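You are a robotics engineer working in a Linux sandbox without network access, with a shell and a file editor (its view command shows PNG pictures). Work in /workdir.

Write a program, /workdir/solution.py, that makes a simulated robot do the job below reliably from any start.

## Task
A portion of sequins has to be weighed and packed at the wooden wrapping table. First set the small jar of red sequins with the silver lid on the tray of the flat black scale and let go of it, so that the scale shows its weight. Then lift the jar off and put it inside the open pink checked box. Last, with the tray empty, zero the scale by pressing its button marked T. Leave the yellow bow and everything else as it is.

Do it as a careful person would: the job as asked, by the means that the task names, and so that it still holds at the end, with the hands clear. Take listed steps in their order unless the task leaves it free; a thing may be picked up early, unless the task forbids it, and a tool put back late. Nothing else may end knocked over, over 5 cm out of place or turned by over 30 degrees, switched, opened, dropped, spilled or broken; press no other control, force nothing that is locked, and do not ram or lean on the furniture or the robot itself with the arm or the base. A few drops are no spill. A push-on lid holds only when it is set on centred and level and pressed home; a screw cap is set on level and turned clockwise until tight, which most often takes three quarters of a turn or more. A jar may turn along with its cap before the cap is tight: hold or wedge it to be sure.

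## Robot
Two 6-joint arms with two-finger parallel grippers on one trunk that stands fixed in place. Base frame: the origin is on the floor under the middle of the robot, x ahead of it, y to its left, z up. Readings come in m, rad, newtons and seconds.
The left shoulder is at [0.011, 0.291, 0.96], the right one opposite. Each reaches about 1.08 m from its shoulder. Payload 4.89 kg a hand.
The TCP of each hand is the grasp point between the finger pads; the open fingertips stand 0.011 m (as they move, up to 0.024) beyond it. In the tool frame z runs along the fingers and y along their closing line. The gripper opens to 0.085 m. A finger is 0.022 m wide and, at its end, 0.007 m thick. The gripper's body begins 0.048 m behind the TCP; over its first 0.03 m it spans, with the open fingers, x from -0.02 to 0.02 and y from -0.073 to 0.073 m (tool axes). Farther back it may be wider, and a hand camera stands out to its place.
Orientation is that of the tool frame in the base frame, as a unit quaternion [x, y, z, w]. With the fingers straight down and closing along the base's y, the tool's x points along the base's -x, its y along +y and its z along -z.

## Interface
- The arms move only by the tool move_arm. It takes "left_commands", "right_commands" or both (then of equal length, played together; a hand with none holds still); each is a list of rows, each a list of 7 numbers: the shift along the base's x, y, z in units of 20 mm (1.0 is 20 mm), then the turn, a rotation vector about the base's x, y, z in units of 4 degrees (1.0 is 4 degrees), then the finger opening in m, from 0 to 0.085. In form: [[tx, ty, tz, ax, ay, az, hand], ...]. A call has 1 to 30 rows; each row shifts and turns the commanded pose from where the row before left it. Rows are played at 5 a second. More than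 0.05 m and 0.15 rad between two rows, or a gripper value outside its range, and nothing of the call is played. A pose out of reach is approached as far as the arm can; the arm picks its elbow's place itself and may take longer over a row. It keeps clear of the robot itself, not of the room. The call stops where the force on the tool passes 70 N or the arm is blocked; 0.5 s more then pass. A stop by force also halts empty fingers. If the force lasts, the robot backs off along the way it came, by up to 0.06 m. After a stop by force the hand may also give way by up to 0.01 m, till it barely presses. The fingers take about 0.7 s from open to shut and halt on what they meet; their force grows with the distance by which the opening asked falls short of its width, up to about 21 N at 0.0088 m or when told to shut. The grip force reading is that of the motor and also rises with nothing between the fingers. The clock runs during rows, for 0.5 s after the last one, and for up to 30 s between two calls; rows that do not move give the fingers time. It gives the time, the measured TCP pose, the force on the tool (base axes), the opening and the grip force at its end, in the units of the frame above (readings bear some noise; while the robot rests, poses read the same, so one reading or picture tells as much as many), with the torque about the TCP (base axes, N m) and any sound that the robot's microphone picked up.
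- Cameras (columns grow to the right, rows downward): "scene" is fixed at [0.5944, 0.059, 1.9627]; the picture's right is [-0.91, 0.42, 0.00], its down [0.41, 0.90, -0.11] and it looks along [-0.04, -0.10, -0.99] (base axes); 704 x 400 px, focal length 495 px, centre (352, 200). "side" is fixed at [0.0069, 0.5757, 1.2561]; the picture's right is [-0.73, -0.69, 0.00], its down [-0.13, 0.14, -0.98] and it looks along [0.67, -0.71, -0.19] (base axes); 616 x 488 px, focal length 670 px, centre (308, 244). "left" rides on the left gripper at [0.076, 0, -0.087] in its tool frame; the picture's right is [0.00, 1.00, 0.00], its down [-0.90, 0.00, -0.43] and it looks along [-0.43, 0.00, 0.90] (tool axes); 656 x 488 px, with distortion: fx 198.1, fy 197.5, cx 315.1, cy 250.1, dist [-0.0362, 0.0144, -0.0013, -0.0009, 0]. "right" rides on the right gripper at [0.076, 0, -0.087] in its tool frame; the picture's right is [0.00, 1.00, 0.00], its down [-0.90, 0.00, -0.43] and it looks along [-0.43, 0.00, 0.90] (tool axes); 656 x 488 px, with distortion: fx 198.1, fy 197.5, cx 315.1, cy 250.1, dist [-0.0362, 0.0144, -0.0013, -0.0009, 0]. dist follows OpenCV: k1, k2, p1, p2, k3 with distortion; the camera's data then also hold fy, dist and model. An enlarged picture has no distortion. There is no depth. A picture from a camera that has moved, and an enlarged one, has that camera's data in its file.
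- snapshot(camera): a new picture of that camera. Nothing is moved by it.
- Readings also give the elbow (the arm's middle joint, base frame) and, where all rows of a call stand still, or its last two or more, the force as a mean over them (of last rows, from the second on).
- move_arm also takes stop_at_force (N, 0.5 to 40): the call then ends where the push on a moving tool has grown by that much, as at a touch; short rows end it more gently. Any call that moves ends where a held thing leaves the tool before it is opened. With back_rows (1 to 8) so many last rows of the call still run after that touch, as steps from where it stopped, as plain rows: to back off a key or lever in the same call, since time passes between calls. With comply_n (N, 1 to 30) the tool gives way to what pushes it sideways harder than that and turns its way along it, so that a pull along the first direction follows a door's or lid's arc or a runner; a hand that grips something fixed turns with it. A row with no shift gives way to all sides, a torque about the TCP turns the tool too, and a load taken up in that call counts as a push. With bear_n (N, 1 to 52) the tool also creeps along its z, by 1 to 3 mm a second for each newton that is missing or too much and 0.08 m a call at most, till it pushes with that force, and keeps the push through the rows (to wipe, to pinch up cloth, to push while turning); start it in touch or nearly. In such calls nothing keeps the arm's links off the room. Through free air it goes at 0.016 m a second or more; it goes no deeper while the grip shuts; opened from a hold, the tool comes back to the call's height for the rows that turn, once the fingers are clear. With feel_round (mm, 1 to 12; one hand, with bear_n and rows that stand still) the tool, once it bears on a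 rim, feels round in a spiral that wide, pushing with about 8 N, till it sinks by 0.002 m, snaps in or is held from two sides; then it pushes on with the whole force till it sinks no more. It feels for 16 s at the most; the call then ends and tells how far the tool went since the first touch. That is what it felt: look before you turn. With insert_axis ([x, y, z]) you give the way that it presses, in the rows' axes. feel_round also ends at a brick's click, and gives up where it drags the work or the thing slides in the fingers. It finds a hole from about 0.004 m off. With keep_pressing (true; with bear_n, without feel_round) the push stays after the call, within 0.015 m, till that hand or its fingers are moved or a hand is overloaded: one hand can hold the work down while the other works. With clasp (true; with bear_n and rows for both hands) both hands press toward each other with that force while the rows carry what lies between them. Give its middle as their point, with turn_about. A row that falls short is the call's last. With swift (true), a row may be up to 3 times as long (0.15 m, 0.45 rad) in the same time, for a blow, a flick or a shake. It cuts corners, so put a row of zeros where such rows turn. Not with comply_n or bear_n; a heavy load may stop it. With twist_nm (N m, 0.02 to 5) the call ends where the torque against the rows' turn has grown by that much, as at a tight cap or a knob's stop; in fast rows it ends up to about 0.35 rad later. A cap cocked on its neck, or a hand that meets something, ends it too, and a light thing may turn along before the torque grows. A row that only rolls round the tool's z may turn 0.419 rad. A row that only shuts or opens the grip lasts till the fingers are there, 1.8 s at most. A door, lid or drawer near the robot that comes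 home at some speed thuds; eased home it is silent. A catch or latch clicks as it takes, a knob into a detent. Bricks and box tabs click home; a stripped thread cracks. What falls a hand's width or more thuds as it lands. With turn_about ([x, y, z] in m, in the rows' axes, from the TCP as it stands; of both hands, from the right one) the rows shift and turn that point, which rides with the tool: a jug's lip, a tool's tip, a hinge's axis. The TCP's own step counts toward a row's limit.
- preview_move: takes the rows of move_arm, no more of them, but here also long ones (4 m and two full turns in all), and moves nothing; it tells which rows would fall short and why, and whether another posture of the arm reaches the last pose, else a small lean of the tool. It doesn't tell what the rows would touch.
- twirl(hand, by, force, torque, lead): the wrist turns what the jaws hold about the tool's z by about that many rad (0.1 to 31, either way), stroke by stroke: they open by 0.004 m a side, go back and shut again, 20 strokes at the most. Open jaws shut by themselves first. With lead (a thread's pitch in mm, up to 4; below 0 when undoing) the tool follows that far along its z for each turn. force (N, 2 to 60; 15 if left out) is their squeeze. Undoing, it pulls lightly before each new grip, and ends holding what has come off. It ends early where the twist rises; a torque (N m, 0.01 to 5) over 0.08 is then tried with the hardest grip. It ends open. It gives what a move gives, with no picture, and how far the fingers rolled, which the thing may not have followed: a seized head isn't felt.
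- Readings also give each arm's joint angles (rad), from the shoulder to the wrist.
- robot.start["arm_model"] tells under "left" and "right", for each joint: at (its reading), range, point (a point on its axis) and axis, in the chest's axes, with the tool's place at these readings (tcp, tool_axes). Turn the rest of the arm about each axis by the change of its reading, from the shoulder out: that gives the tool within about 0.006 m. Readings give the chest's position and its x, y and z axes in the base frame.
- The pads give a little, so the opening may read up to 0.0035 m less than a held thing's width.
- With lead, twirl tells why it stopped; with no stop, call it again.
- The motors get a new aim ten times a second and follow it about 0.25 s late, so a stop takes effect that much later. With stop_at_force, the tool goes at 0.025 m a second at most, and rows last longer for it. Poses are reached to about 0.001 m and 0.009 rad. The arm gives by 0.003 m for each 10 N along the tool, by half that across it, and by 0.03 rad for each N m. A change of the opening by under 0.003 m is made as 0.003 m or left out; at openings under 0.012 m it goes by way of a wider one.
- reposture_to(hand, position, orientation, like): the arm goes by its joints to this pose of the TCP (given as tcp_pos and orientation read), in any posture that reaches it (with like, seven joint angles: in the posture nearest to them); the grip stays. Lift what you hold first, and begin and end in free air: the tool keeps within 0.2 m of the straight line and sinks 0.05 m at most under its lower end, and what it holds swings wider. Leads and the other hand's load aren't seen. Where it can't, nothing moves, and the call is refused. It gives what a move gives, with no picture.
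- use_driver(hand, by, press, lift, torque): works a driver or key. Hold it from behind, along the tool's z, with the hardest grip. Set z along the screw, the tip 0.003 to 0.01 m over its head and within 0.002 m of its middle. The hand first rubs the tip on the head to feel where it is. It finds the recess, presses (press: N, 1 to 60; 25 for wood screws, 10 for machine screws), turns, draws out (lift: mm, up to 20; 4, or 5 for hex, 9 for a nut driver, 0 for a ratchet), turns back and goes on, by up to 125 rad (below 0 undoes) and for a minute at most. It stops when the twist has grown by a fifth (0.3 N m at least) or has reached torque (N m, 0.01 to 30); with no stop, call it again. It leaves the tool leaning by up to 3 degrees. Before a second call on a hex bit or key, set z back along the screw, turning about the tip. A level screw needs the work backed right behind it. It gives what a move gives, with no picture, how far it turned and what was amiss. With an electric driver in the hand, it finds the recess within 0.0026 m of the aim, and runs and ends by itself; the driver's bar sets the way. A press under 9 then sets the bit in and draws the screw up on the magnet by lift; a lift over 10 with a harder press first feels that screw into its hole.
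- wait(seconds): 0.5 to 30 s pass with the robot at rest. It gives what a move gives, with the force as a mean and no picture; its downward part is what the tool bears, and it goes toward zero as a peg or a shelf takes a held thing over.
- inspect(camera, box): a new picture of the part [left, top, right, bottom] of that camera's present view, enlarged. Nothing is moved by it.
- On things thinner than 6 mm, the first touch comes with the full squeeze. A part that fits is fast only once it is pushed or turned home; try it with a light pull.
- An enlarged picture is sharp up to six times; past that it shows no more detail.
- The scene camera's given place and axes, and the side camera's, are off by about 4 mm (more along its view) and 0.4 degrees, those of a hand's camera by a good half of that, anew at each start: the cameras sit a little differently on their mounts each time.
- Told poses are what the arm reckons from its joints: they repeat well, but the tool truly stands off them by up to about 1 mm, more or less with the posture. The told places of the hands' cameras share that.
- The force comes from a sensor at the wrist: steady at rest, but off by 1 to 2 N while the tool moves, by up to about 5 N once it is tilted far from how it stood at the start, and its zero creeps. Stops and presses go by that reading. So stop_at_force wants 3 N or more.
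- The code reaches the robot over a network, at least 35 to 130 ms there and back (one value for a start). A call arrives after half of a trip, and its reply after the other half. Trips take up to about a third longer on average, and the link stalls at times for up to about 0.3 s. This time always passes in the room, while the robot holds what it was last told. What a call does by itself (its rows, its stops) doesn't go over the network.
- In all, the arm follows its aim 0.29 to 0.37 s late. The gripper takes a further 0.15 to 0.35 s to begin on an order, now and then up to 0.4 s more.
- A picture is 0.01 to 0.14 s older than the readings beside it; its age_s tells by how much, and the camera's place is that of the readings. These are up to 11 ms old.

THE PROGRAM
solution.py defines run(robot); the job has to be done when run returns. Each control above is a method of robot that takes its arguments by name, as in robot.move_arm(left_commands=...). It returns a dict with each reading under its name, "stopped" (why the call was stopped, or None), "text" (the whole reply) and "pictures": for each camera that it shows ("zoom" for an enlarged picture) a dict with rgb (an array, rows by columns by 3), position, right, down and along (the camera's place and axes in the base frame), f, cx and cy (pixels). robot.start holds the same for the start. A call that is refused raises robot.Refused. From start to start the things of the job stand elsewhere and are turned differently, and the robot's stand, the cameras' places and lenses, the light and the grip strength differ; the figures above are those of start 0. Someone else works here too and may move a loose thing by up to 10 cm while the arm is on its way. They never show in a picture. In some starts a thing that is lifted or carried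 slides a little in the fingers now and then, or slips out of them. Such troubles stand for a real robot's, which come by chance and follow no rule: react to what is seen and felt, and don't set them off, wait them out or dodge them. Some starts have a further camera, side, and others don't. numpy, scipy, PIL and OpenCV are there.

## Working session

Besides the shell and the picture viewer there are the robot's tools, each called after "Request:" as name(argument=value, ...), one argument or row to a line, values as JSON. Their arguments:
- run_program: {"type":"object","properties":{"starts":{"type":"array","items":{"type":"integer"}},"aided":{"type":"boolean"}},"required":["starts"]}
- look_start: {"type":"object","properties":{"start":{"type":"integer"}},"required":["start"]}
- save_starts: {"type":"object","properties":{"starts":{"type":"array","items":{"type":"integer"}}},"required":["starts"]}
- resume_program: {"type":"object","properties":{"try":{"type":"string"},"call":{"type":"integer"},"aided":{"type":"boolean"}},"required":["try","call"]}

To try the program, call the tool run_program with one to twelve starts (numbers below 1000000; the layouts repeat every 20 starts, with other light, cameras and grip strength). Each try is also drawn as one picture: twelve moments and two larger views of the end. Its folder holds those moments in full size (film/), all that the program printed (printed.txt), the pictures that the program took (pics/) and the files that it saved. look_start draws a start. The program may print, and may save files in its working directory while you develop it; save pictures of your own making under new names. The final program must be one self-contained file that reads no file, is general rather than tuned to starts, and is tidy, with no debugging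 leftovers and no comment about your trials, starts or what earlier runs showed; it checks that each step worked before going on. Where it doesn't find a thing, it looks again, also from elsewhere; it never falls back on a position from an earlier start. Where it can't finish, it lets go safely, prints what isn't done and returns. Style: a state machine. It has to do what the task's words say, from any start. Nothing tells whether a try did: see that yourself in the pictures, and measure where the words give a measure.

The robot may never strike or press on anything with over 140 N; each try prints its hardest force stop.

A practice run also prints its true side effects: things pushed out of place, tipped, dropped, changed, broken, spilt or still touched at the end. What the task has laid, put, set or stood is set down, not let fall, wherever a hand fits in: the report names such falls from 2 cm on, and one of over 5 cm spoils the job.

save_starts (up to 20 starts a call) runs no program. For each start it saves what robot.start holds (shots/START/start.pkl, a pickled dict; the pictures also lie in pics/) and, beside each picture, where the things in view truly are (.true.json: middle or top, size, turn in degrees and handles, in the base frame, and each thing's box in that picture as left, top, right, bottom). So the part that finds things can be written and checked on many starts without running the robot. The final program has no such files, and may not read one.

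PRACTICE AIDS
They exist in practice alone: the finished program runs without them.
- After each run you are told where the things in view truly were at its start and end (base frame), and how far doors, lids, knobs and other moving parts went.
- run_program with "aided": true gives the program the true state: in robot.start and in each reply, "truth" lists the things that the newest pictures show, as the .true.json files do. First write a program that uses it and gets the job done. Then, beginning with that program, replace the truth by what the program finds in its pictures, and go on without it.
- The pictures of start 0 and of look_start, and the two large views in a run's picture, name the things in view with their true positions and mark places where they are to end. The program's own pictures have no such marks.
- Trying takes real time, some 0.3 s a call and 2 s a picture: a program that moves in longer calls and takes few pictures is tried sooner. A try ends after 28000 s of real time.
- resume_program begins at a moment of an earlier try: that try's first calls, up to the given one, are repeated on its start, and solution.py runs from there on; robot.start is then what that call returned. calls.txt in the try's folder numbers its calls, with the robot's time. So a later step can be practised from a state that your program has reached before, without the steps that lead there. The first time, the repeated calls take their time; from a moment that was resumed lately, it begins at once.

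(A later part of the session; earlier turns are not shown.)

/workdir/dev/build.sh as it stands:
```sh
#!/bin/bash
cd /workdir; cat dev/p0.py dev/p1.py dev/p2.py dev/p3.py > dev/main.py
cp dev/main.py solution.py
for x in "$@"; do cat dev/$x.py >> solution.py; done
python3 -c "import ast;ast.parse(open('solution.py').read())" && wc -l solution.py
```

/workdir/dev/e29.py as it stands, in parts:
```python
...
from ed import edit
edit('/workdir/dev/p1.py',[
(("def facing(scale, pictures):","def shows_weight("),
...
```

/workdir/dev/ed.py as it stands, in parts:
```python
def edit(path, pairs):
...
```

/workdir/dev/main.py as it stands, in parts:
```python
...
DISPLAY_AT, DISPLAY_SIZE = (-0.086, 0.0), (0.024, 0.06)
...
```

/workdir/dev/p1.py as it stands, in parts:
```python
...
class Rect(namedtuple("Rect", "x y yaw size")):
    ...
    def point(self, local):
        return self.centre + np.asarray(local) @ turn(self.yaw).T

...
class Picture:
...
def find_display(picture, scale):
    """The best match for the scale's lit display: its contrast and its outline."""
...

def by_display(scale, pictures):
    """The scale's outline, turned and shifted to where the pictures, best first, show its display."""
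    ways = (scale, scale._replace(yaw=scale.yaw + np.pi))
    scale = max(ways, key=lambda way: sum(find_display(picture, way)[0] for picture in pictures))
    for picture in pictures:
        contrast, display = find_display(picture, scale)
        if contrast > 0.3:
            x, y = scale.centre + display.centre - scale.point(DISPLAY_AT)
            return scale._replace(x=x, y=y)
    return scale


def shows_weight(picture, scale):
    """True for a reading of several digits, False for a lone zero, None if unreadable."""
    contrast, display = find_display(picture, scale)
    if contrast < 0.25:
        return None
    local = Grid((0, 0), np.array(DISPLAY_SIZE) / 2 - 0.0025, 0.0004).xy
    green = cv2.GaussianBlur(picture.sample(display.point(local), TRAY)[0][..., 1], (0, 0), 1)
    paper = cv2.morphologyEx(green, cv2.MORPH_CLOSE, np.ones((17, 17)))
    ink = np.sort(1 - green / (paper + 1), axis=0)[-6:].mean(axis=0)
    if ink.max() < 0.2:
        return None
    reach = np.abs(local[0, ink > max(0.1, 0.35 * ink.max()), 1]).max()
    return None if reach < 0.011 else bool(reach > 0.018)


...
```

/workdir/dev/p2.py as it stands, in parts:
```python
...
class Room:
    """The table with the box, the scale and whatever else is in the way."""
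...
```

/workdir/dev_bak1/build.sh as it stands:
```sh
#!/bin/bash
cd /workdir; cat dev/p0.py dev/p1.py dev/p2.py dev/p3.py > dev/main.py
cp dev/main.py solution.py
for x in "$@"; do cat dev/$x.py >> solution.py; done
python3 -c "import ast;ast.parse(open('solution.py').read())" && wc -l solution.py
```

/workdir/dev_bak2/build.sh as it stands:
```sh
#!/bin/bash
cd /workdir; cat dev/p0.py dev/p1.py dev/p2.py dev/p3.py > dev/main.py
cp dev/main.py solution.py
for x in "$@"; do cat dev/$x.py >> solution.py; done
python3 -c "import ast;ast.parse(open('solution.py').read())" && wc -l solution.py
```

```bash
cd /workdir; cat dev/p2.py
```

```text
# ------------------------------------------------------------------ planning

# The open hand as balls in its own axes: x, y, z, radius.
HAND = np.array(
    [(0, side * y, z, radius) for side in (-1, 1) for y, z, radius in (
        (0.047, 0.003, 0.012), (0.05, -0.015, 0.013), (0.055, -0.035, 0.016),
        (0.054, -0.06, 0.024), (0.035, -0.085, 0.03))]
    + [(0, 0, z, radius) for z, radius in (
        (-0.075, 0.032), (-0.11, 0.044), (-0.15, 0.046), (-0.19, 0.046), (-0.242, 0.07))]
    + [(0.082, 0, -0.098, 0.034), (0.05, 0, -0.12, 0.02)])
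YAWS = np.radians(np.arange(-220, 221, 10))
LEANS = np.radians([0, 12, 24, 34])
DIPS = np.radians([-42, -32, -22])   # tilts from which a quarter turn stands a lying jar up
BARRED = 20.0   # a cost from which on a pose or a way is not taken

Plan = namedtuple("Plan", "cost hand grip goal")


def axes(poses):
    """The tool's axes, as columns."""
    cy, sy = np.cos(poses[..., 3]), np.sin(poses[..., 3])
    ct, st = np.cos(poses[..., 4]), np.sin(poses[..., 4])
    rows = ([-cy * ct, -sy, -cy * st], [-sy * ct, cy, -sy * st], [st, 0 * st, -ct])
    return np.stack([np.stack(row, axis=-1) for row in rows], axis=-2)


def at_height(poses, z):
    poses = np.array(poses, float)
    poses[..., 2] = z
    return poses


def raised(poses, by):
    return at_height(poses, poses[..., 2] + by)


def neighbours(step):
    """Offsets to a place itself and to its eight neighbours."""
    return Grid((0, 0), 1, 1).xy.reshape(-1, 2) * step


def hand_balls(poses):
    return poses[..., None, :3] + HAND[:, :3] @ np.swapaxes(axes(poses), -1, -2)


def poses_at(spots, heights, yaws, tilt):
    """One pose for each spot and each yaw."""
    spots = np.atleast_2d(spots)
    poses = np.zeros((len(spots), len(yaws), 5))
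    poses[..., :2], poses[..., 2] = spots[:, None], np.reshape(heights, (-1, 1))
    poses[..., 3], poses[..., 4] = yaws, tilt
    return poses.reshape(-1, 5)


class Arm:
    """What one arm can reach, from the lengths in its model."""

    def __init__(self, start, hand):
        model = start["arm_model"][hand]
        point, axis = np.add(model["point"], start["chest position"]), np.array(model["axis"])
        tcp = np.add(model["tcp"], start["chest position"])
        self.base = point[0]
        self.upper = length(np.cross(point[3] - point[1], axis[1]))
        self.fore = length(np.cross(point[4] - point[3], axis[1]))
        self.offset = (point[5] - point[0]) @ axis[1]
        self.wrist = abs((point[6] - point[5]) @ axis[5])
        self.tool = length(tcp - point[6]) + abs((point[6] - point[5]) @ axis[6])

    def strain(self, poses):
        """0 in an easy posture, rising toward the arm's limits and barred beyond them."""
        tool = axes(poses)
        wrist = poses[..., :3] - self.tool * tool[..., 2] - self.base
        reach = np.maximum(length(wrist[..., :2]), 0.2)
        heading = np.arctan2(wrist[..., 1], wrist[..., 0]) - np.arcsin(self.offset / reach)
        side = np.stack([-np.sin(heading), np.cos(heading), 0 * heading], axis=-1)
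        link = np.cross(tool[..., 2], side)
        spread = length(link)
        link /= spread[..., None] + 1e-9
        span = length(wrist - self.wrist * link - self.offset * side)
        elbow = np.arccos(np.clip((span ** 2 - self.upper ** 2 - self.fore ** 2)
                                  / (2 * self.upper * self.fore), -1, 1))
        roll = np.arctan2(-(link * tool[..., 1]).sum(axis=-1), -(link * tool[..., 0]).sum(axis=-1))
        roll += 2 * np.pi * np.round((poses[..., 3] - heading - roll) / (2 * np.pi))
        barred = ((elbow < 0.3) | (np.abs(roll) > 2.9) | (spread < 0.5) | (reach < 0.28)
                  | (self.base[0] + wrist[..., 0] > BACK))
        return 4 * np.maximum(0.6 - elbow, 0) + 100 * barred

    def drawn_in(self, pose, reach):
        """The pose, moved toward the shoulder until it is within that reach."""
        arm = pose[:2] - self.base[:2]
        return np.array([*(self.base[:2] + arm * min(reach / length(arm), 1)), *pose[2:]])

    def flight(self, here, there):
        """A way over the top of everything, drawn in as far as the hand needs to turn."""
        up, over = (at_height(pose, max(pose[2], FLIGHT)) for pose in (here, there))
        for reach in (1.2, 0.75, 0.68, 0.6):
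            turning = [self.drawn_in(pose, reach) for pose in (up, over)]
            if self.strain(np.linspace(*turning, 40)).max() < BARRED:
                break
        return [up, *turning, over, there]


class Room:
    """The table with the box, the scale and whatever else is in the way."""

    def __init__(self, front, box, scale):
        self.front, self.box, self.scale = front, box, scale
        self.clutter = np.ones(WORK.shape)   # distance to the nearest other thing

    def note_clutter(self, picture, jar):
        known = ((self.box, BOX_RIM), (self.scale, TRAY),
                 (Rect(*jar.xy, 0, (JAR_HEIGHT, JAR_HEIGHT)), TRAY + JAR_HEIGHT))
        self.clutter = WORK.distance_to(find_clutter(picture, self.front, known))

    def on_tray(self, xy):
        return self.scale.part(TRAY_AT, TRAY_SIZE).distance(xy) < -JAR_RADIUS

    def in_box(self, xy):
        return self.box.distance(xy) < 0

    def floor(self, xy):
        return np.where(self.in_box(xy), BOX_FLOOR, np.where(self.scale.distance(xy) < 0, TRAY, TABLE))

    def obstacles(self, xy):
        """Level distance to the box's walls, the scale and the clutter, each with its top."""
        return ((np.abs(self.box.distance(xy)), BOX_RIM),
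                (np.maximum(self.scale.distance(xy), 0), BUTTON_TOP),
                (WORK.value(self.clutter, xy), CLUTTER_TOP))

    def level_room(self, xy):
        """How far the flat surface under a place stretches round it."""
        return np.minimum.reduce([
            np.abs(self.box.distance(xy)), np.abs(self.scale.distance(xy)) + 0.01,
            length(xy - self.scale.point(BUTTON_AT)), WORK.value(self.clutter, xy),
            xy[..., 0] - self.front - 0.02])

    def free_spots(self, near, within, step, radius):
        spots = Grid(near, within, step).xy.reshape(-1, 2)
        return spots[self.level_room(spots) > radius]

    def crowding(self, poses):
        """0 for a hand well clear of everything, barred where it would touch."""
        balls = hand_balls(poses)
        cost = 0
        for (distance, top), price in zip(self.obstacles(balls[..., :2]), (50, 50, 5)):
            gap = np.hypot(distance, np.maximum(balls[..., 2] - top, 0)) - HAND[:, 3]
            gap = gap.min(axis=-1)
            wanted = 0.015 if top == BUTTON_TOP else 0.03
            cost = cost + 150 * np.maximum(wanted - gap, 0) + price * ramp(gap, 0.006, -0.004)
        return cost

    def lowest(self, poses, hang):
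        """The least TCP height at which the hand, and a jar hanging that far below it, are clear."""
        balls = hand_balls(at_height(poses, 0))
        z = self.floor(poses[..., :2]) + hang + 0.012
        for (distance, top), margin in zip(self.obstacles(balls[..., :2]), (0.024, 0.01, 0.01)):
            radius = HAND[:, 3] + margin
            over = top + np.sqrt(np.maximum(radius ** 2 - distance ** 2, 0)) - balls[..., 2]
            z = np.maximum(z, np.where(distance < radius, over, 0).max(axis=-1))
        for (distance, top), margin in zip(self.obstacles(poses[..., :2]), (0.05, 0.009, 0.012)):
            z = np.maximum(z, np.where(distance < JAR_RADIUS + 0.012, top + hang + margin, 0))
        return z


def pose_costs(arm, room, poses):
    """What it costs to work at each pose and to come down to it from above."""
    inside = room.in_box(poses[:, :2])
    high = at_height(poses, np.where(inside, BOX_RIM + 0.05 + STANDING_GRIP, FLIGHT))
    return np.maximum(arm.strain(poses), arm.strain(high)) + room.crowding(poses)


def best_pose(arm, room, poses, yaw, extra=0):
    costs = pose_costs(arm, room, poses) + 0.1 * np.abs(poses[:, 3] - yaw) + extra
    return costs.min(), poses[costs.argmin()]


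def best_goal(arm, room, spots, wanted, hang, yaws, tilt, yaw, extra=0):
    """The best pose in which to put the jar down, near the wanted place."""
    if len(spots) == 0:
        return np.inf, None
    poses = poses_at(spots, room.floor(spots) + hang, yaws, tilt)
    return best_pose(arm, room, poses, yaw, extra + 8 * length(poses[:, :2] - wanted))


def standing_plans(hand, arm, room, jar, spots, yaw):
    """Ways to take a standing jar to one of the spots."""
    for lean in LEANS:
        grips = poses_at(jar.xy, room.floor(jar.xy) + STANDING_GRIP, YAWS, lean)
        take, grip = best_pose(arm, room, grips, yaw)
        put, goal = best_goal(arm, room, spots, spots.mean(axis=0), STANDING_GRIP, YAWS, lean, grip[3])
        yield Plan(take + put + 1.2 * lean, hand, grip, goal)


def standing_up_costs(arm, room, spots, yaws):
    """For each spot and yaw: how hard it is to stand up a jar that lies about there."""
    grips = poses_at(spots, room.floor(spots) + LYING_GRIP, yaws, DIPS[1])
    take = np.max([pose_costs(arm, room, grips + [*xy, 0, 0, 0]) for xy in neighbours(0.015)], axis=0)
    put = pose_costs(arm, room, grips + [0, 0, 0, 0, np.pi / 2])
    return (take + np.minimum(put, 3)).reshape(len(spots), len(yaws))


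def lying_plans(hand, arm, room, jar, yaw):
    """Ways to stand a lying jar up, or else to lay it where that can be done."""
    spots = room.free_spots((room.front + 0.13, 0), (0.1, 0.4), 0.025, 0.055)
    spots = spots[~room.in_box(spots)]
    z = room.floor(jar.xy) + LYING_GRIP
    laps = 2 * np.pi * np.arange(-2, 2)
    for dip in DIPS:
        take, grip = best_pose(arm, room, poses_at(jar.xy, z, jar.heading + np.pi + laps, dip), yaw)
        put, goal = best_goal(arm, room, spots, jar.xy, JAR_HEIGHT / 2, YAWS, dip + np.pi / 2, grip[3])
        yield Plan(take + put + dip, hand, grip, goal)
    aims = np.radians(np.arange(-90, 91, 30))
    later = np.tile(standing_up_costs(arm, room, spots, aims), len(laps)).ravel()
    skews = (laps[:, None] + [0, -0.3, 0.3]).ravel()
    askew = (300 * length(neighbours(0.007))[:, None] + 6 * np.abs(wrap(skews))).ravel()
    for quarter in np.pi / 2 * np.arange(4):
        yaws = (np.pi + quarter + laps[:, None] + aims).ravel()
        for lean in LEANS:
            grips = poses_at(jar.xy + neighbours(0.007), z, jar.heading + quarter + skews, lean)
            take, grip = best_pose(arm, room, grips, yaw, askew)
            put, goal = best_goal(arm, room, spots, jar.xy, LYING_GRIP, yaws, lean, grip[3], later)
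            yield Plan(take + put + lean + 6, hand, grip, goal)


def route(arm, room, start, goal, hang):
    """The lowest clear way for a held jar, keeping over flat surfaces where it can."""
    span = length(goal[:2] - start[:2])
    count = int(max(span / 0.012, length(goal[3:] - start[3:]) / 0.1)) + 3
    t = np.linspace(0, 1, count)[:, None]
    bends = Grid((0, 0), 1, 0.2).xy.reshape(-1, 1, 2) * min(0.6 * span, 0.25)
    controls = np.tile(start + np.array([[0.5], [0], [1]]) * (goal - start), (len(bends), 1, 1))
    controls[..., :2] = (start[:2] + goal[:2]) / 2 + bends
    ways = (1 - t) ** 2 * start + 2 * t * (1 - t) * controls.reshape(-1, 1, 5) + t ** 2 * goal
    z = np.pad(room.lowest(ways, hang), ((0, 0), (1, 1)), mode="edge")
    z = np.maximum.reduce([z[:, :-2], z[:, 1:-1], z[:, 2:]])
    z = np.minimum(np.maximum.accumulate(z, axis=1), np.maximum.accumulate(z[:, ::-1], axis=1)[:, ::-1])
    xy = ways[..., :2]
    z = ways[..., 2] = np.where(room.in_box(xy), z.max(axis=1, keepdims=True), z)
    risk = 1 + 30 * (z - hang - room.floor(xy)) + 8 * ramp(room.level_room(xy), 0.06, 0.015)
    costs = (length(np.diff(xy, axis=1)) * risk[:, 1:]).sum(axis=1)
    costs += 0.2 * arm.strain(ways).mean(axis=1) + 5 * z.max(axis=1)
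    return ways[costs.argmin()]


def legs(room, way, hang):
    """Cut a way into short legs, shortest where a jar that slid down would catch on the scale."""
    yield [way[0]]
    leg, used = [], 0.0
    for before, pose in zip(way, way[1:]):
        clearance = pose[2] - hang - room.floor(pose[:2])
        by_edge = -0.01 < room.scale.distance(pose[:2]) < JAR_RADIUS + 0.025
        stride = 0.2 if clearance > 0.08 else 0.018 if by_edge else 0.055
        leg.append(pose)
        used += length(pose[:2] - before[:2]) / stride + abs(pose[2] - before[2]) / 0.06
        if used >= 1:
            yield leg
            leg, used = [], 0.0
    if leg:
        yield leg
```

```bash
cd /workdir; cat dev/p3.py
```

```text
# ------------------------------------------------------------------ the robot

class Body:
    """Moves and pictures in the terms of this job."""

    def __init__(self, robot):
        self.robot, self.now = robot, robot.start
        self.arms = {hand: Arm(robot.start, hand) for hand in PARKED}
        self.scene_shift = np.zeros(2)

    def tool(self, hand):
        return Rotation.from_quat(self.now[hand + "_orientation"]).as_matrix()

    def pose(self, hand):
        tool, joints = self.tool(hand), self.now[hand + "_joint angles"]
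        yaw = np.arctan2(-tool[0, 1], tool[1, 1])
        wound = (joints[6] - joints[0]) * (1 if hand == "left" else -1)
        yaw += 2 * np.pi * np.round((wound - yaw) / (2 * np.pi))
        return np.array([*self.now[hand + "_tcp_pos"], yaw, np.arctan2(tool[2, 0], -tool[2, 2])])

    def opening(self, hand):
        return self.now[hand + "_opening"]

    def move(self, hand, path, opening, step=0.04, **options):
        """Go along the poses in straight lines; False if the hand did not get there."""
        here, tool, rows = self.pose(hand), self.tool(hand), []
        for there in np.atleast_2d(path):
            change = there - here
            if rows and not change.any():
                continue
            count = int(max(length(change[:3]) / step, length(change[3:]) / 0.125)) + 1
            for pose in np.linspace(here, there, count + 1)[1:]:
                twist = Rotation.from_matrix(axes(pose) @ tool.T).as_rotvec(degrees=True)
                rows.append([*(change[:3] / count / 0.02).tolist(), *(twist / 4).tolist(), opening])
                tool = axes(pose)
            here = there
        for first in range(0, len(rows), 30):
            self.now = self.robot.move_arm(**{hand + "_commands": rows[first:first + 30]}, **options)
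            if self.now["stopped"] or "out of reach" in self.now["text"]:
                return False
        return True

    def feel_way(self, hand, pose, opening, force):
        """Go slowly to the pose, stopping at a touch; False if the hand did not get there."""
        return self.move(hand, pose, opening, step=0.0045, stop_at_force=force)

    def fingers(self, hand, opening):
        self.now = self.robot.move_arm(**{hand + "_commands": [[0.0] * 6 + [opening]] * 2})

    def wait(self, seconds):
        self.now = self.robot.wait(seconds=seconds)

    def fly(self, hand, pose, opening=OPEN):
        """Take an empty hand over the top of everything to the pose, feeling the last of the way."""
        here = self.pose(hand)
        if length(pose[:2] - here[:2]) > 0.012 or length(pose[3:] - here[3:]) > 0.1:
            if pose[2] > OVER_RIM:
                return self.cross(hand, pose, opening)
            if not self.cross(hand, at_height(pose, OVER_RIM), opening):
                return False
        return self.feel_way(hand, pose, opening, 6)

    def cross(self, hand, pose, opening):
        """Go to the pose by the upper way; where that falls short, once more nearer the shoulder."""
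        arm = self.arms[hand]
        if self.move(hand, arm.flight(self.pose(hand), pose), opening):
            return True
        here = self.pose(hand)
        if self.now["stopped"] or here[2] < OVER_RIM - 0.01:
            return False
        return self.move(hand, arm.flight(arm.drawn_in(here, 0.6), pose), opening)

    def park(self, *hands):
        for hand in hands:
            if length(self.pose(hand) - PARKED[hand]) > 0.03:
                self.fly(hand, PARKED[hand])

    def look(self, camera):
        data = self.robot.snapshot(camera=camera)["pictures"][camera]
        return Picture(data, shift=self.scene_shift) if camera == "scene" else Picture(data, True)

    def zoom(self, camera, view, xy, z, half):
        """An enlarged picture round a place in the camera's present view."""
        x, y = view.slopes(xy + half * np.array([[1, 1], [1, -1], [-1, 1], [-1, -1]]), z)
        rows, columns = view.rgb.shape[:2]
        u, v = view.pixels(x, y)
        u, v = np.clip(u, 0, columns), np.clip(v, 0, rows)
        if min(np.ptp(u), np.ptp(v)) < 24:
            return view
        box = [int(u.min()), int(v.min()), int(u.max()), int(v.max())]
        data = self.robot.inspect(camera=camera, box=box)["pictures"]["zoom"]
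        return Picture(data, shift=view.place[:2] - view.data["position"][:2])


# ------------------------------------------------------------------ the job

class Stuck(Exception):
    """The job cannot go on."""


class Job:
    """The state machine: each state is a method that returns the next one."""

    VISITS = {"survey": 6, "search": 12, "approach": 50, "grasp": 20, "carry": 60, "tare": 6}

    def __init__(self, robot):
        self.refused, self.body = robot.Refused, Body(robot)
        self.arms = self.body.arms
        self.hand, self.room, self.jar, self.plan = "left", None, None, None
        self.holding = False    # the jar is in the fingers
        self.placed = False     # the jar was last set down, not dropped
        self.lid_height = 0.0   # of the held jar over the TCP, as seen when it was gripped
        self.slide = 0.0        # how far it has slid down since
        self.early = False      # it has already touched something above the place to stand on
        self.misled = False     # it was not found where it had been seen from afar
        self.weighed = self.packed = self.zeroed = False
        self.visits = Counter()

    def run(self):
        state = self.survey
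        try:
            while state is not None:
                name = state.__name__
                self.visits[name] += 1
                if self.visits[name] > self.VISITS.get(name, 100):
                    raise Stuck(f"too many attempts at '{name}'")
                state = state()
        except Exception as reason:
            print("Stopping:", reason)
            self.let_go()
        steps = (("weighing the jar", self.weighed), ("packing the jar", self.packed),
                 ("zeroing the scale", self.zeroed))
        undone = [step for step, done in steps if not done]
        print("Not done: " + ", ".join(undone) if undone else "Jar weighed and packed, scale zeroed.")

    # -------------------------------------------------------------- states

    def survey(self):
        """Find the box and the scale, and how far off the scene camera sees them."""
        body = self.body
        body.park(*PARKED)
        close = self.look_out(*LOOKOUTS[(self.visits["survey"] - 1) % len(LOOKOUTS)])
        body.park(self.hand)
        scene = body.look("scene")
        front, outlines, errors = find_front(scene), [], []
        for block in (BOX, SCALE):
            rough = search_block(block, scene, front) or search_block(block, close, front)
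            if rough is None:
                return self.survey
            far = refine_block(block, [scene], rough)
            outlines.append(refine_block(block, [close], far))
            errors.append(outlines[-1].centre - far.centre)
        body.scene_shift = np.mean([error * (length(error) < 0.03) for error in errors], axis=0)
        views = [close, Picture(scene.data, shift=body.scene_shift)]
        self.room = Room(front + body.scene_shift[0], outlines[0], by_display(outlines[1], views))
        return self.search

    def search(self):
        """Look over the whole table for the jar: from above, then from each lookout."""
        body, room = self.body, self.room
        body.park(self.hand, *PARKED)
        scene = body.look("scene")
        self.follow([scene])
        table = (room.front + 0.17, 0), (0.19, 0.55)
        jar = None if self.misled else find_jar(scene, room, *table)
        self.misled = False
        for hand, lookout in LOOKOUTS:
            jar = jar or find_jar(self.look_out(hand, lookout), room, *table)
        if jar is None:
            return self.search
        self.jar = jar
        room.note_clutter(scene, jar)
        return self.decide

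    def decide(self):
        """Tick off what the jar's place shows as done, and choose the next step."""
        room, jar = self.room, self.jar
        standing = self.placed and jar.heading is None
        if not self.weighed and standing and room.on_tray(jar.xy):
            return self.weigh
        self.packed = self.weighed and standing and bool(room.in_box(jar.xy))
        if self.packed:
            return self.finish if self.zeroed else self.tare
        self.plan = self.make_plan()
        if self.plan is not None:
            self.zeroed = False
            self.take_hand(self.plan.hand)
            return self.approach
        if self.visits["peer"] < 3:
            return self.peer
        if self.weighed and room.in_box(jar.xy) and not self.zeroed:
            return self.tare
        raise Stuck("no hand can take the jar without touching something else")

    def peer(self):
        """Look at the jar from close above, for want of a way to take it."""
        hand = "left" if self.jar.xy[1] > 0 else "right"
        lookout = np.array([*self.jar.xy, FLIGHT + 0.02 * self.visits["peer"], 0, 0])
        picture = self.look_out(hand, self.arms[hand].drawn_in(lookout, 0.75))
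        return self.spot(picture, self.jar.xy)

    def approach(self):
        """Come down over the jar, looking on the way; start again if it has moved."""
        body, grip = self.body, self.plan.grip.copy()
        standing = self.jar.heading is None
        for height in (HOVER, 0.05 if standing else HOVER):
            pose = raised(grip, height)
            if not standing:
                pose[4] = max(pose[4], 0)
            if not body.fly(self.hand, pose):
                return self.search
            picture = body.look(self.hand)
            moved = self.follow([picture])
            jar = find_jar(picture, self.room, self.jar.xy, 0.12)
            if jar is None:
                self.misled = True
                return self.search
            before, self.jar = self.jar, jar
            if moved or (jar.heading is None) != standing:
                return self.decide
            shift, twist = jar.xy - before.xy, 0 if standing else wrap(jar.heading - before.heading)
            if length(shift) > (0.007 if standing else 0.012) or abs(twist) > 0.25:
                return self.decide
            grip += [*shift, 0, twist, 0]
            if self.room.crowding(grip) > BARRED:
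                return self.decide
        self.plan = self.plan._replace(grip=grip)
        return self.grasp

    def grasp(self):
        """Lower the open fingers round the jar and shut them."""
        body, hand, grip = self.body, self.hand, self.plan.grip
        standing = self.jar.heading is None
        if not (body.fly(hand, raised(grip, 0.05)) and body.feel_way(hand, grip, OPEN, 6)):
            return self.withdraw
        sightings = [best_lid(body.look(hand), grip, 0.035, self.lid_heights(-0.01))] if standing else []
        if any(sure > SURE and length(lid[:2] - grip[:2]) > 0.01 for sure, lid in sightings):
            return self.withdraw
        self.placed = False
        body.fingers(hand, SHUT)
        widths = (0.048,) if standing else (0.048, JAR_HEIGHT)
        if min(abs(body.opening(hand) - width) for width in widths) > 0.005:
            return self.withdraw
        self.holding, self.slide, self.early = True, 0.0, False
        if standing:
            sightings.append(best_lid(body.look(hand), grip, 0.009, self.lid_heights(-0.01)))
            tops = [lid[2] - body.pose(hand)[2] for sure, lid in sightings if sure > SURE]
            self.lid_height = max(tops, default=JAR_HEIGHT - STANDING_GRIP)
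        return self.carry

    def carry(self):
        """Carry the jar low, in short legs, checking the grip and the way after each."""
        body, hand, room = self.body, self.hand, self.room
        goal = self.plan.goal if self.jar.heading is not None else self.standing_goal()
        hang = self.hang() if self.jar.heading is None else TURNING_HANG
        self.plan = self.plan._replace(goal=goal)
        start = body.pose(hand)
        if length(goal[:2] - start[:2]) < 0.004 and length(goal[3:] - start[3:]) < 0.05:
            return self.set_down
        way = route(self.arms[hand], room, start, goal, hang)
        for leg in legs(room, way, hang):
            arrived = body.move(hand, leg, SHUT, step=0.025)
            if not self.still_held():
                return self.withdraw
            pictures = [body.look(hand)]
            if self.slid(pictures[0]) or not arrived:
                return self.carry
            if leg[-1][2] > BOX_RIM or np.array_equal(leg[-1], way[-1]):
                pictures.append(body.look("scene"))
            if self.follow(pictures):
                return self.carry
        return self.set_down

    def set_down(self):
        """Lower the jar until it is felt to stand, then let go."""
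        body, hand = self.body, self.hand
        above, floor = body.pose(hand), self.room.floor(self.plan.goal[:2])
        bottom = at_height(self.plan.goal, TABLE + self.hang() - 0.008)
        bottom[2] = max(bottom[2], floor + SHUT_TIPS)
        body.feel_way(hand, bottom, SHUT, 4.5)
        if not self.still_held():
            return self.withdraw
        self.slid(body.look(hand))
        if body.pose(hand)[2] - self.hang() > floor + (0.05 if self.early else 0.014):
            self.early = True
            body.move(hand, above, SHUT, step=0.02)
            if not self.still_held():
                return self.withdraw
            self.follow([body.look(hand), body.look("scene")])
            return self.carry
        self.placed = True
        return self.withdraw

    def withdraw(self):
        """Open the fingers, lift the hand and see where the jar is."""
        body, hand = self.body, self.hand
        body.fingers(hand, OPEN)
        self.holding = False
        here = body.pose(hand)
        z = max(here[2], self.room.floor(here[:2]) + STANDING_GRIP + HOVER)
        body.move(hand, at_height(here, z), OPEN, step=0.02)
        return self.spot(body.look(hand), here[:2])

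    def weigh(self):
        """Leave the jar alone on the tray; set it down afresh if the display stays at zero."""
        self.body.wait(2.5)
        self.weighed = self.placed = self.display_agrees(True) or self.visits["weigh"] > 2
        return self.decide

    def tare(self):
        """Find the T from close by and press it until it clicks."""
        body, room = self.body, self.room
        attempt = self.visits["tare"] - 1
        yaw = wrap(room.scale.yaw) + (0, 0.8, -0.8)[attempt % 3]
        poses = poses_at(room.scale.point(BUTTON_AT), BUTTON_TOP + SHUT_TIPS, YAWS, 0)
        extra = np.abs(poses[:, 3] - yaw)
        options = [(*best_pose(arm, room, poses, yaw, extra), hand) for hand, arm in self.arms.items()]
        cost, press, hand = min(options, key=lambda option: option[0] + 0.3 * (option[2] != self.hand))
        if cost > BARRED:
            raise Stuck("no hand can reach the button")
        self.take_hand(hand)
        for height in (0.09, 0.06):
            body.fly(hand, raised(press, height), SHUT)
            view = body.look(hand)
            if self.follow([view]):
                return self.tare
            button = find_button(body.zoom(hand, view, press[:2], BUTTON_TOP, 0.04), room.scale)
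            if button is None:
                body.park(hand)
                self.follow([body.look("scene")])
                return self.tare
            press[:2] = button
        body.move(hand, raised(press, 0.012), SHUT, step=0.015)
        body.feel_way(hand, raised(press, -0.012), SHUT, 9 + 2 * attempt)
        clicked = "click" in str(body.now.get("heard"))
        body.move(hand, raised(press, 0.08), SHUT, step=0.02)
        body.wait(1.5)
        self.zeroed = clicked and self.display_agrees(False)
        return self.finish if self.zeroed else self.tare

    def finish(self):
        """Take the hands away and make sure that the jar is still in the box."""
        body = self.body
        body.park(self.hand, *PARKED)
        scene = body.look("scene")
        self.follow([scene])
        box = self.room.box
        close = body.zoom("scene", scene, box.centre, BOX_RIM, 0.14)
        jar = find_jar(close, self.room, box.centre, 0.14)
        inside = jar is not None and jar.heading is None and self.room.in_box(jar.xy)
        if inside or self.visits["finish"] > 1:
            return None
        self.packed = False
        return self.search

    # -------------------------------------------------------------- helpers

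    def take_hand(self, hand):
        if hand != self.hand:
            self.body.park(self.hand)
            self.hand = hand

    def look_out(self, hand, lookout):
        self.take_hand(hand)
        self.body.fly(hand, lookout)
        return self.body.look(hand)

    def spot(self, picture, near):
        """Find the jar round a place, and give the state that follows."""
        self.follow([picture])
        jar = find_jar(picture, self.room, near, 0.12)
        if jar is None:
            return self.search
        self.jar = jar
        return self.decide

    def follow(self, pictures):
        """Look whether the box and the scale are still in place; True if one has moved."""
        moved = False
        for block in (BOX, SCALE):
            rect = getattr(self.room, block.name)
            views = [picture for picture in pictures if picture.place[2] > block.top + 0.06]
            if any(bare_share(block, view, rect) > 0.15 for view in views):
                found = refine_block(block, views, rect)
                if length(found.corners() - rect.corners()).max() > 0.012:
                    setattr(self.room, block.name, found)
                    moved = True
        return moved

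    def target_spots(self):
        """Where the jar is to go next: the middle of the tray, or of the box."""
        if self.weighed:
            return self.room.box.point(neighbours((0.025, 0.045)))
        return self.room.scale.point(TRAY_AT + neighbours(0.015))

    def make_plan(self):
        """The cheapest way to take the jar onward that an arm can go, or None."""
        room, plans = self.room, []
        for hand, arm in self.arms.items():
            yaw = self.body.pose(hand)[3]
            if self.jar.heading is None:
                plans += standing_plans(hand, arm, room, self.jar, self.target_spots(), yaw)
            else:
                plans += lying_plans(hand, arm, room, self.jar, yaw)
        for plan in sorted(plans, key=lambda plan: plan.cost + 0.3 * (plan.hand != self.hand)):
            if plan.cost < BARRED:
                arm = self.arms[plan.hand]
                if arm.strain(route(arm, room, plan.grip, plan.goal, TURNING_HANG)).max() < BARRED:
                    return plan
        return None

    def standing_goal(self):
        """Where to take the held jar: onward, or to the nearest flat spot for a fresh grip."""
        arm, room, here = self.arms[self.hand], self.room, self.body.pose(self.hand)
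        spots = self.target_spots()
        cost, goal = best_goal(arm, room, spots, spots.mean(axis=0), self.hang(), YAWS, here[4], here[3])
        if self.slide > 0.01 or cost > BARRED:
            return self.resting_goal()
        return goal

    def resting_goal(self):
        arm, room, here = self.arms[self.hand], self.room, self.body.pose(self.hand)
        spots = room.free_spots(here, 0.15, 0.01, JAR_RADIUS + 0.008)
        yaws = here[3] + np.array([0, -0.6, 0.6])
        poses = poses_at(spots, room.floor(spots) + self.hang(), yaws, here[4])
        if len(poses) == 0:
            raise Stuck("there is no room to put the jar down")
        return best_pose(arm, room, poses, here[3], 150 * length(poses[:, :2] - here[:2]))[1]

    def hang(self):
        """How far the foot of the held jar is below the TCP."""
        if self.jar.heading is None:
            return STANDING_GRIP + self.slide
        return self.plan.goal[2] - self.room.floor(self.plan.goal[:2])

    def lid_heights(self, lowest):
        top = self.body.pose(self.hand)[2] + JAR_HEIGHT - STANDING_GRIP
        return top + np.arange(lowest, 0.011, 0.002)

    def still_held(self):
        lost = "left the tool" in str(self.body.now["stopped"])
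        return not lost and self.body.opening(self.hand) > 0.04

    def slid(self, picture):
        """Measure how far a standing jar has slid in the fingers; True if that has changed."""
        if self.jar.heading is not None:
            return False
        here = self.body.pose(self.hand)
        sure, lid = best_lid(picture, here, 0.009, self.lid_heights(-0.052))
        slide = max(here[2] + self.lid_height - lid[2], 0)
        if sure < SURE or abs(slide - self.slide) < 0.005:
            return False
        self.slide = slide
        return True

    def display_agrees(self, loaded):
        """Look for a weight, or a zero, with two cameras; False if only the opposite is read."""
        agrees = True
        for camera in (self.hand, "scene"):
            if camera == "scene":
                self.body.park(self.hand)
            view = self.body.look(camera)
            if find_display(view, self.room.scale)[0] > 0.2:
                close = self.body.zoom(camera, view, self.room.scale.point(DISPLAY_AT), TRAY, 0.05)
                weight = shows_weight(close, self.room.scale)
                if weight == loaded:
                    return True
                agrees &= weight is None
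        return agrees

    def let_go(self):
        """Put a held jar down where it is and take the hands away."""
        body, hand = self.body, self.hand
        try:
            if self.holding:
                body.feel_way(hand, at_height(body.pose(hand), TABLE + SHUT_TIPS), SHUT, 4.5)
                body.fingers(hand, OPEN)
            body.park(hand, *PARKED)
        except self.refused as reason:
            print("Could not take the hands away:", reason)


def run(robot):
    Job(robot).run()
```

```bash
cd /workdir; cat dev/ed.py; cat dev/t17.py; python3 - <<'E'
import sys; sys.path.insert(0,'dev')
from ed import edit
edit('dev/p1.py',[(('def by_display(','def shows_weight('),'''def by_display(scale, close, scene):
    """The scale's outline, turned to face its display and shifted to where that is seen close by."""
    ways = (scale, scale._replace(yaw=scale.yaw + np.pi))
    scale = max(ways, key=lambda way: find_display(close, way)[0] + find_display(scene, way)[0])
    contrast, display = find_display(close, scale)
    x, y = scale.centre + (display.centre - scale.point(DISPLAY_AT)) * (contrast > 0.3)
    return scale._replace(x=x, y=y)


''')])
edit('dev/p3.py',[('''        views = [close, Picture(scene.data, shift=body.scene_shift)]
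        self.room = Room(front + body.scene_shift[0], outlines[0], by_display(outlines[1], views))
''','''        scale = by_display(outlines[1], close, Picture(scene.data, shift=body.scene_shift))
        self.room = Room(front + body.scene_shift[0], outlines[0], scale)
''')])
E
grep -n -A12 "^def by_display" dev/p1.py
```

```text
def edit(path, pairs):
    s=open(path).read()
    for a,b in pairs:
        if isinstance(a,tuple):
            i=s.index(a[0]); j=s.index(a[1],i); s=s[:i]+b+s[j:]
        else:
            assert s.count(a)==1,(a,s.count(a)); s=s.replace(a,b)
    open(path,'w').write(s)
import sys; sys.path.insert(0,'/workdir/dev')
from data import *
from lg import sheet
import re
g=code('p0','p1'); globals().update(g)
np.set_printoptions(precision=1,suppress=True,linewidth=200)
E={}; ims=[]
for d in sorted(glob.glob('/workdir/runs/0*/trace.txt')):
    n=int(re.search(r'start(\d+)',d).group(1))
    if int(d.split('/')[-2][:3])<7 or n in E: continue
    t=open(d).read(); s=np.array(re.findall(r'refine_block scale (\S+) (\S+) (\S+)',t)[:2],float)
    T=truth(n%20); bt=T['postal scale tare button']['centre']; c=np.array([bt[0]+0.086,bt[1]+0.055])
    log=load(d[:-10]); e=[e for name,kw,e in log if name=='snapshot']
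    x,y,a=s[1]; R=Rect(x,y,np.radians((a+90)%180-90),SCALE_SIZE); r=[]
    for hand in (True,False):
        P=Picture(pic(e[0]),hand); con,disp=find_display(P,R)
        r+=[100*con,*(1000*(R.centre+(con>0.3)*(disp.centre-R.point(DISPLAY_AT))-c))]
    r.append(100*find_display(P,R._replace(yaw=R.yaw+np.pi))[0])
    E[n]=r
    if r[0]<30: print(n,c,np.array(r)); ims.append((str(n),P.data['rgb']))
A=np.array(list(E.values())); print(np.percentile(A,[0,10,50,90,100],axis=0))
411:def by_display(scale, close, scene):
412-    """The scale's outline, turned to face its display and shifted to where that is seen close by."""
413-    ways = (scale, scale._replace(yaw=scale.yaw + np.pi))
414-    scale = max(ways, key=lambda way: find_display(close, way)[0] + find_display(scene, way)[0])
415-    contrast, display = find_display(close, scale)
416-    x, y = scale.centre + (display.centre - scale.point(DISPLAY_AT)) * (contrast > 0.3)
417-    return scale._replace(x=x, y=y)
418-
419-
420-def shows_weight(picture, scale):
421-    """True for a reading of several digits, False for a lone zero, None if unreadable."""
422-    contrast, display = find_display(picture, scale)
423-    if contrast < 0.25:
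```

```bash
cd /workdir; dev/build.sh; awk 'length>105' solution.py; python3 -m pyflakes solution.py 2>&1 | head; tail -3 solution.py; cp solution.py dev/clean_v2.py; ls runs | tail -12
```

```text
1253 solution.py
python3.13: No module named pyflakes

def run(robot):
    Job(robot).run()
014_start82
015_start200
015_start201
015_start202
015_start203
015_start204
015_start205
015_start206
015_start207
015_start208
015_start209
016_start202
```

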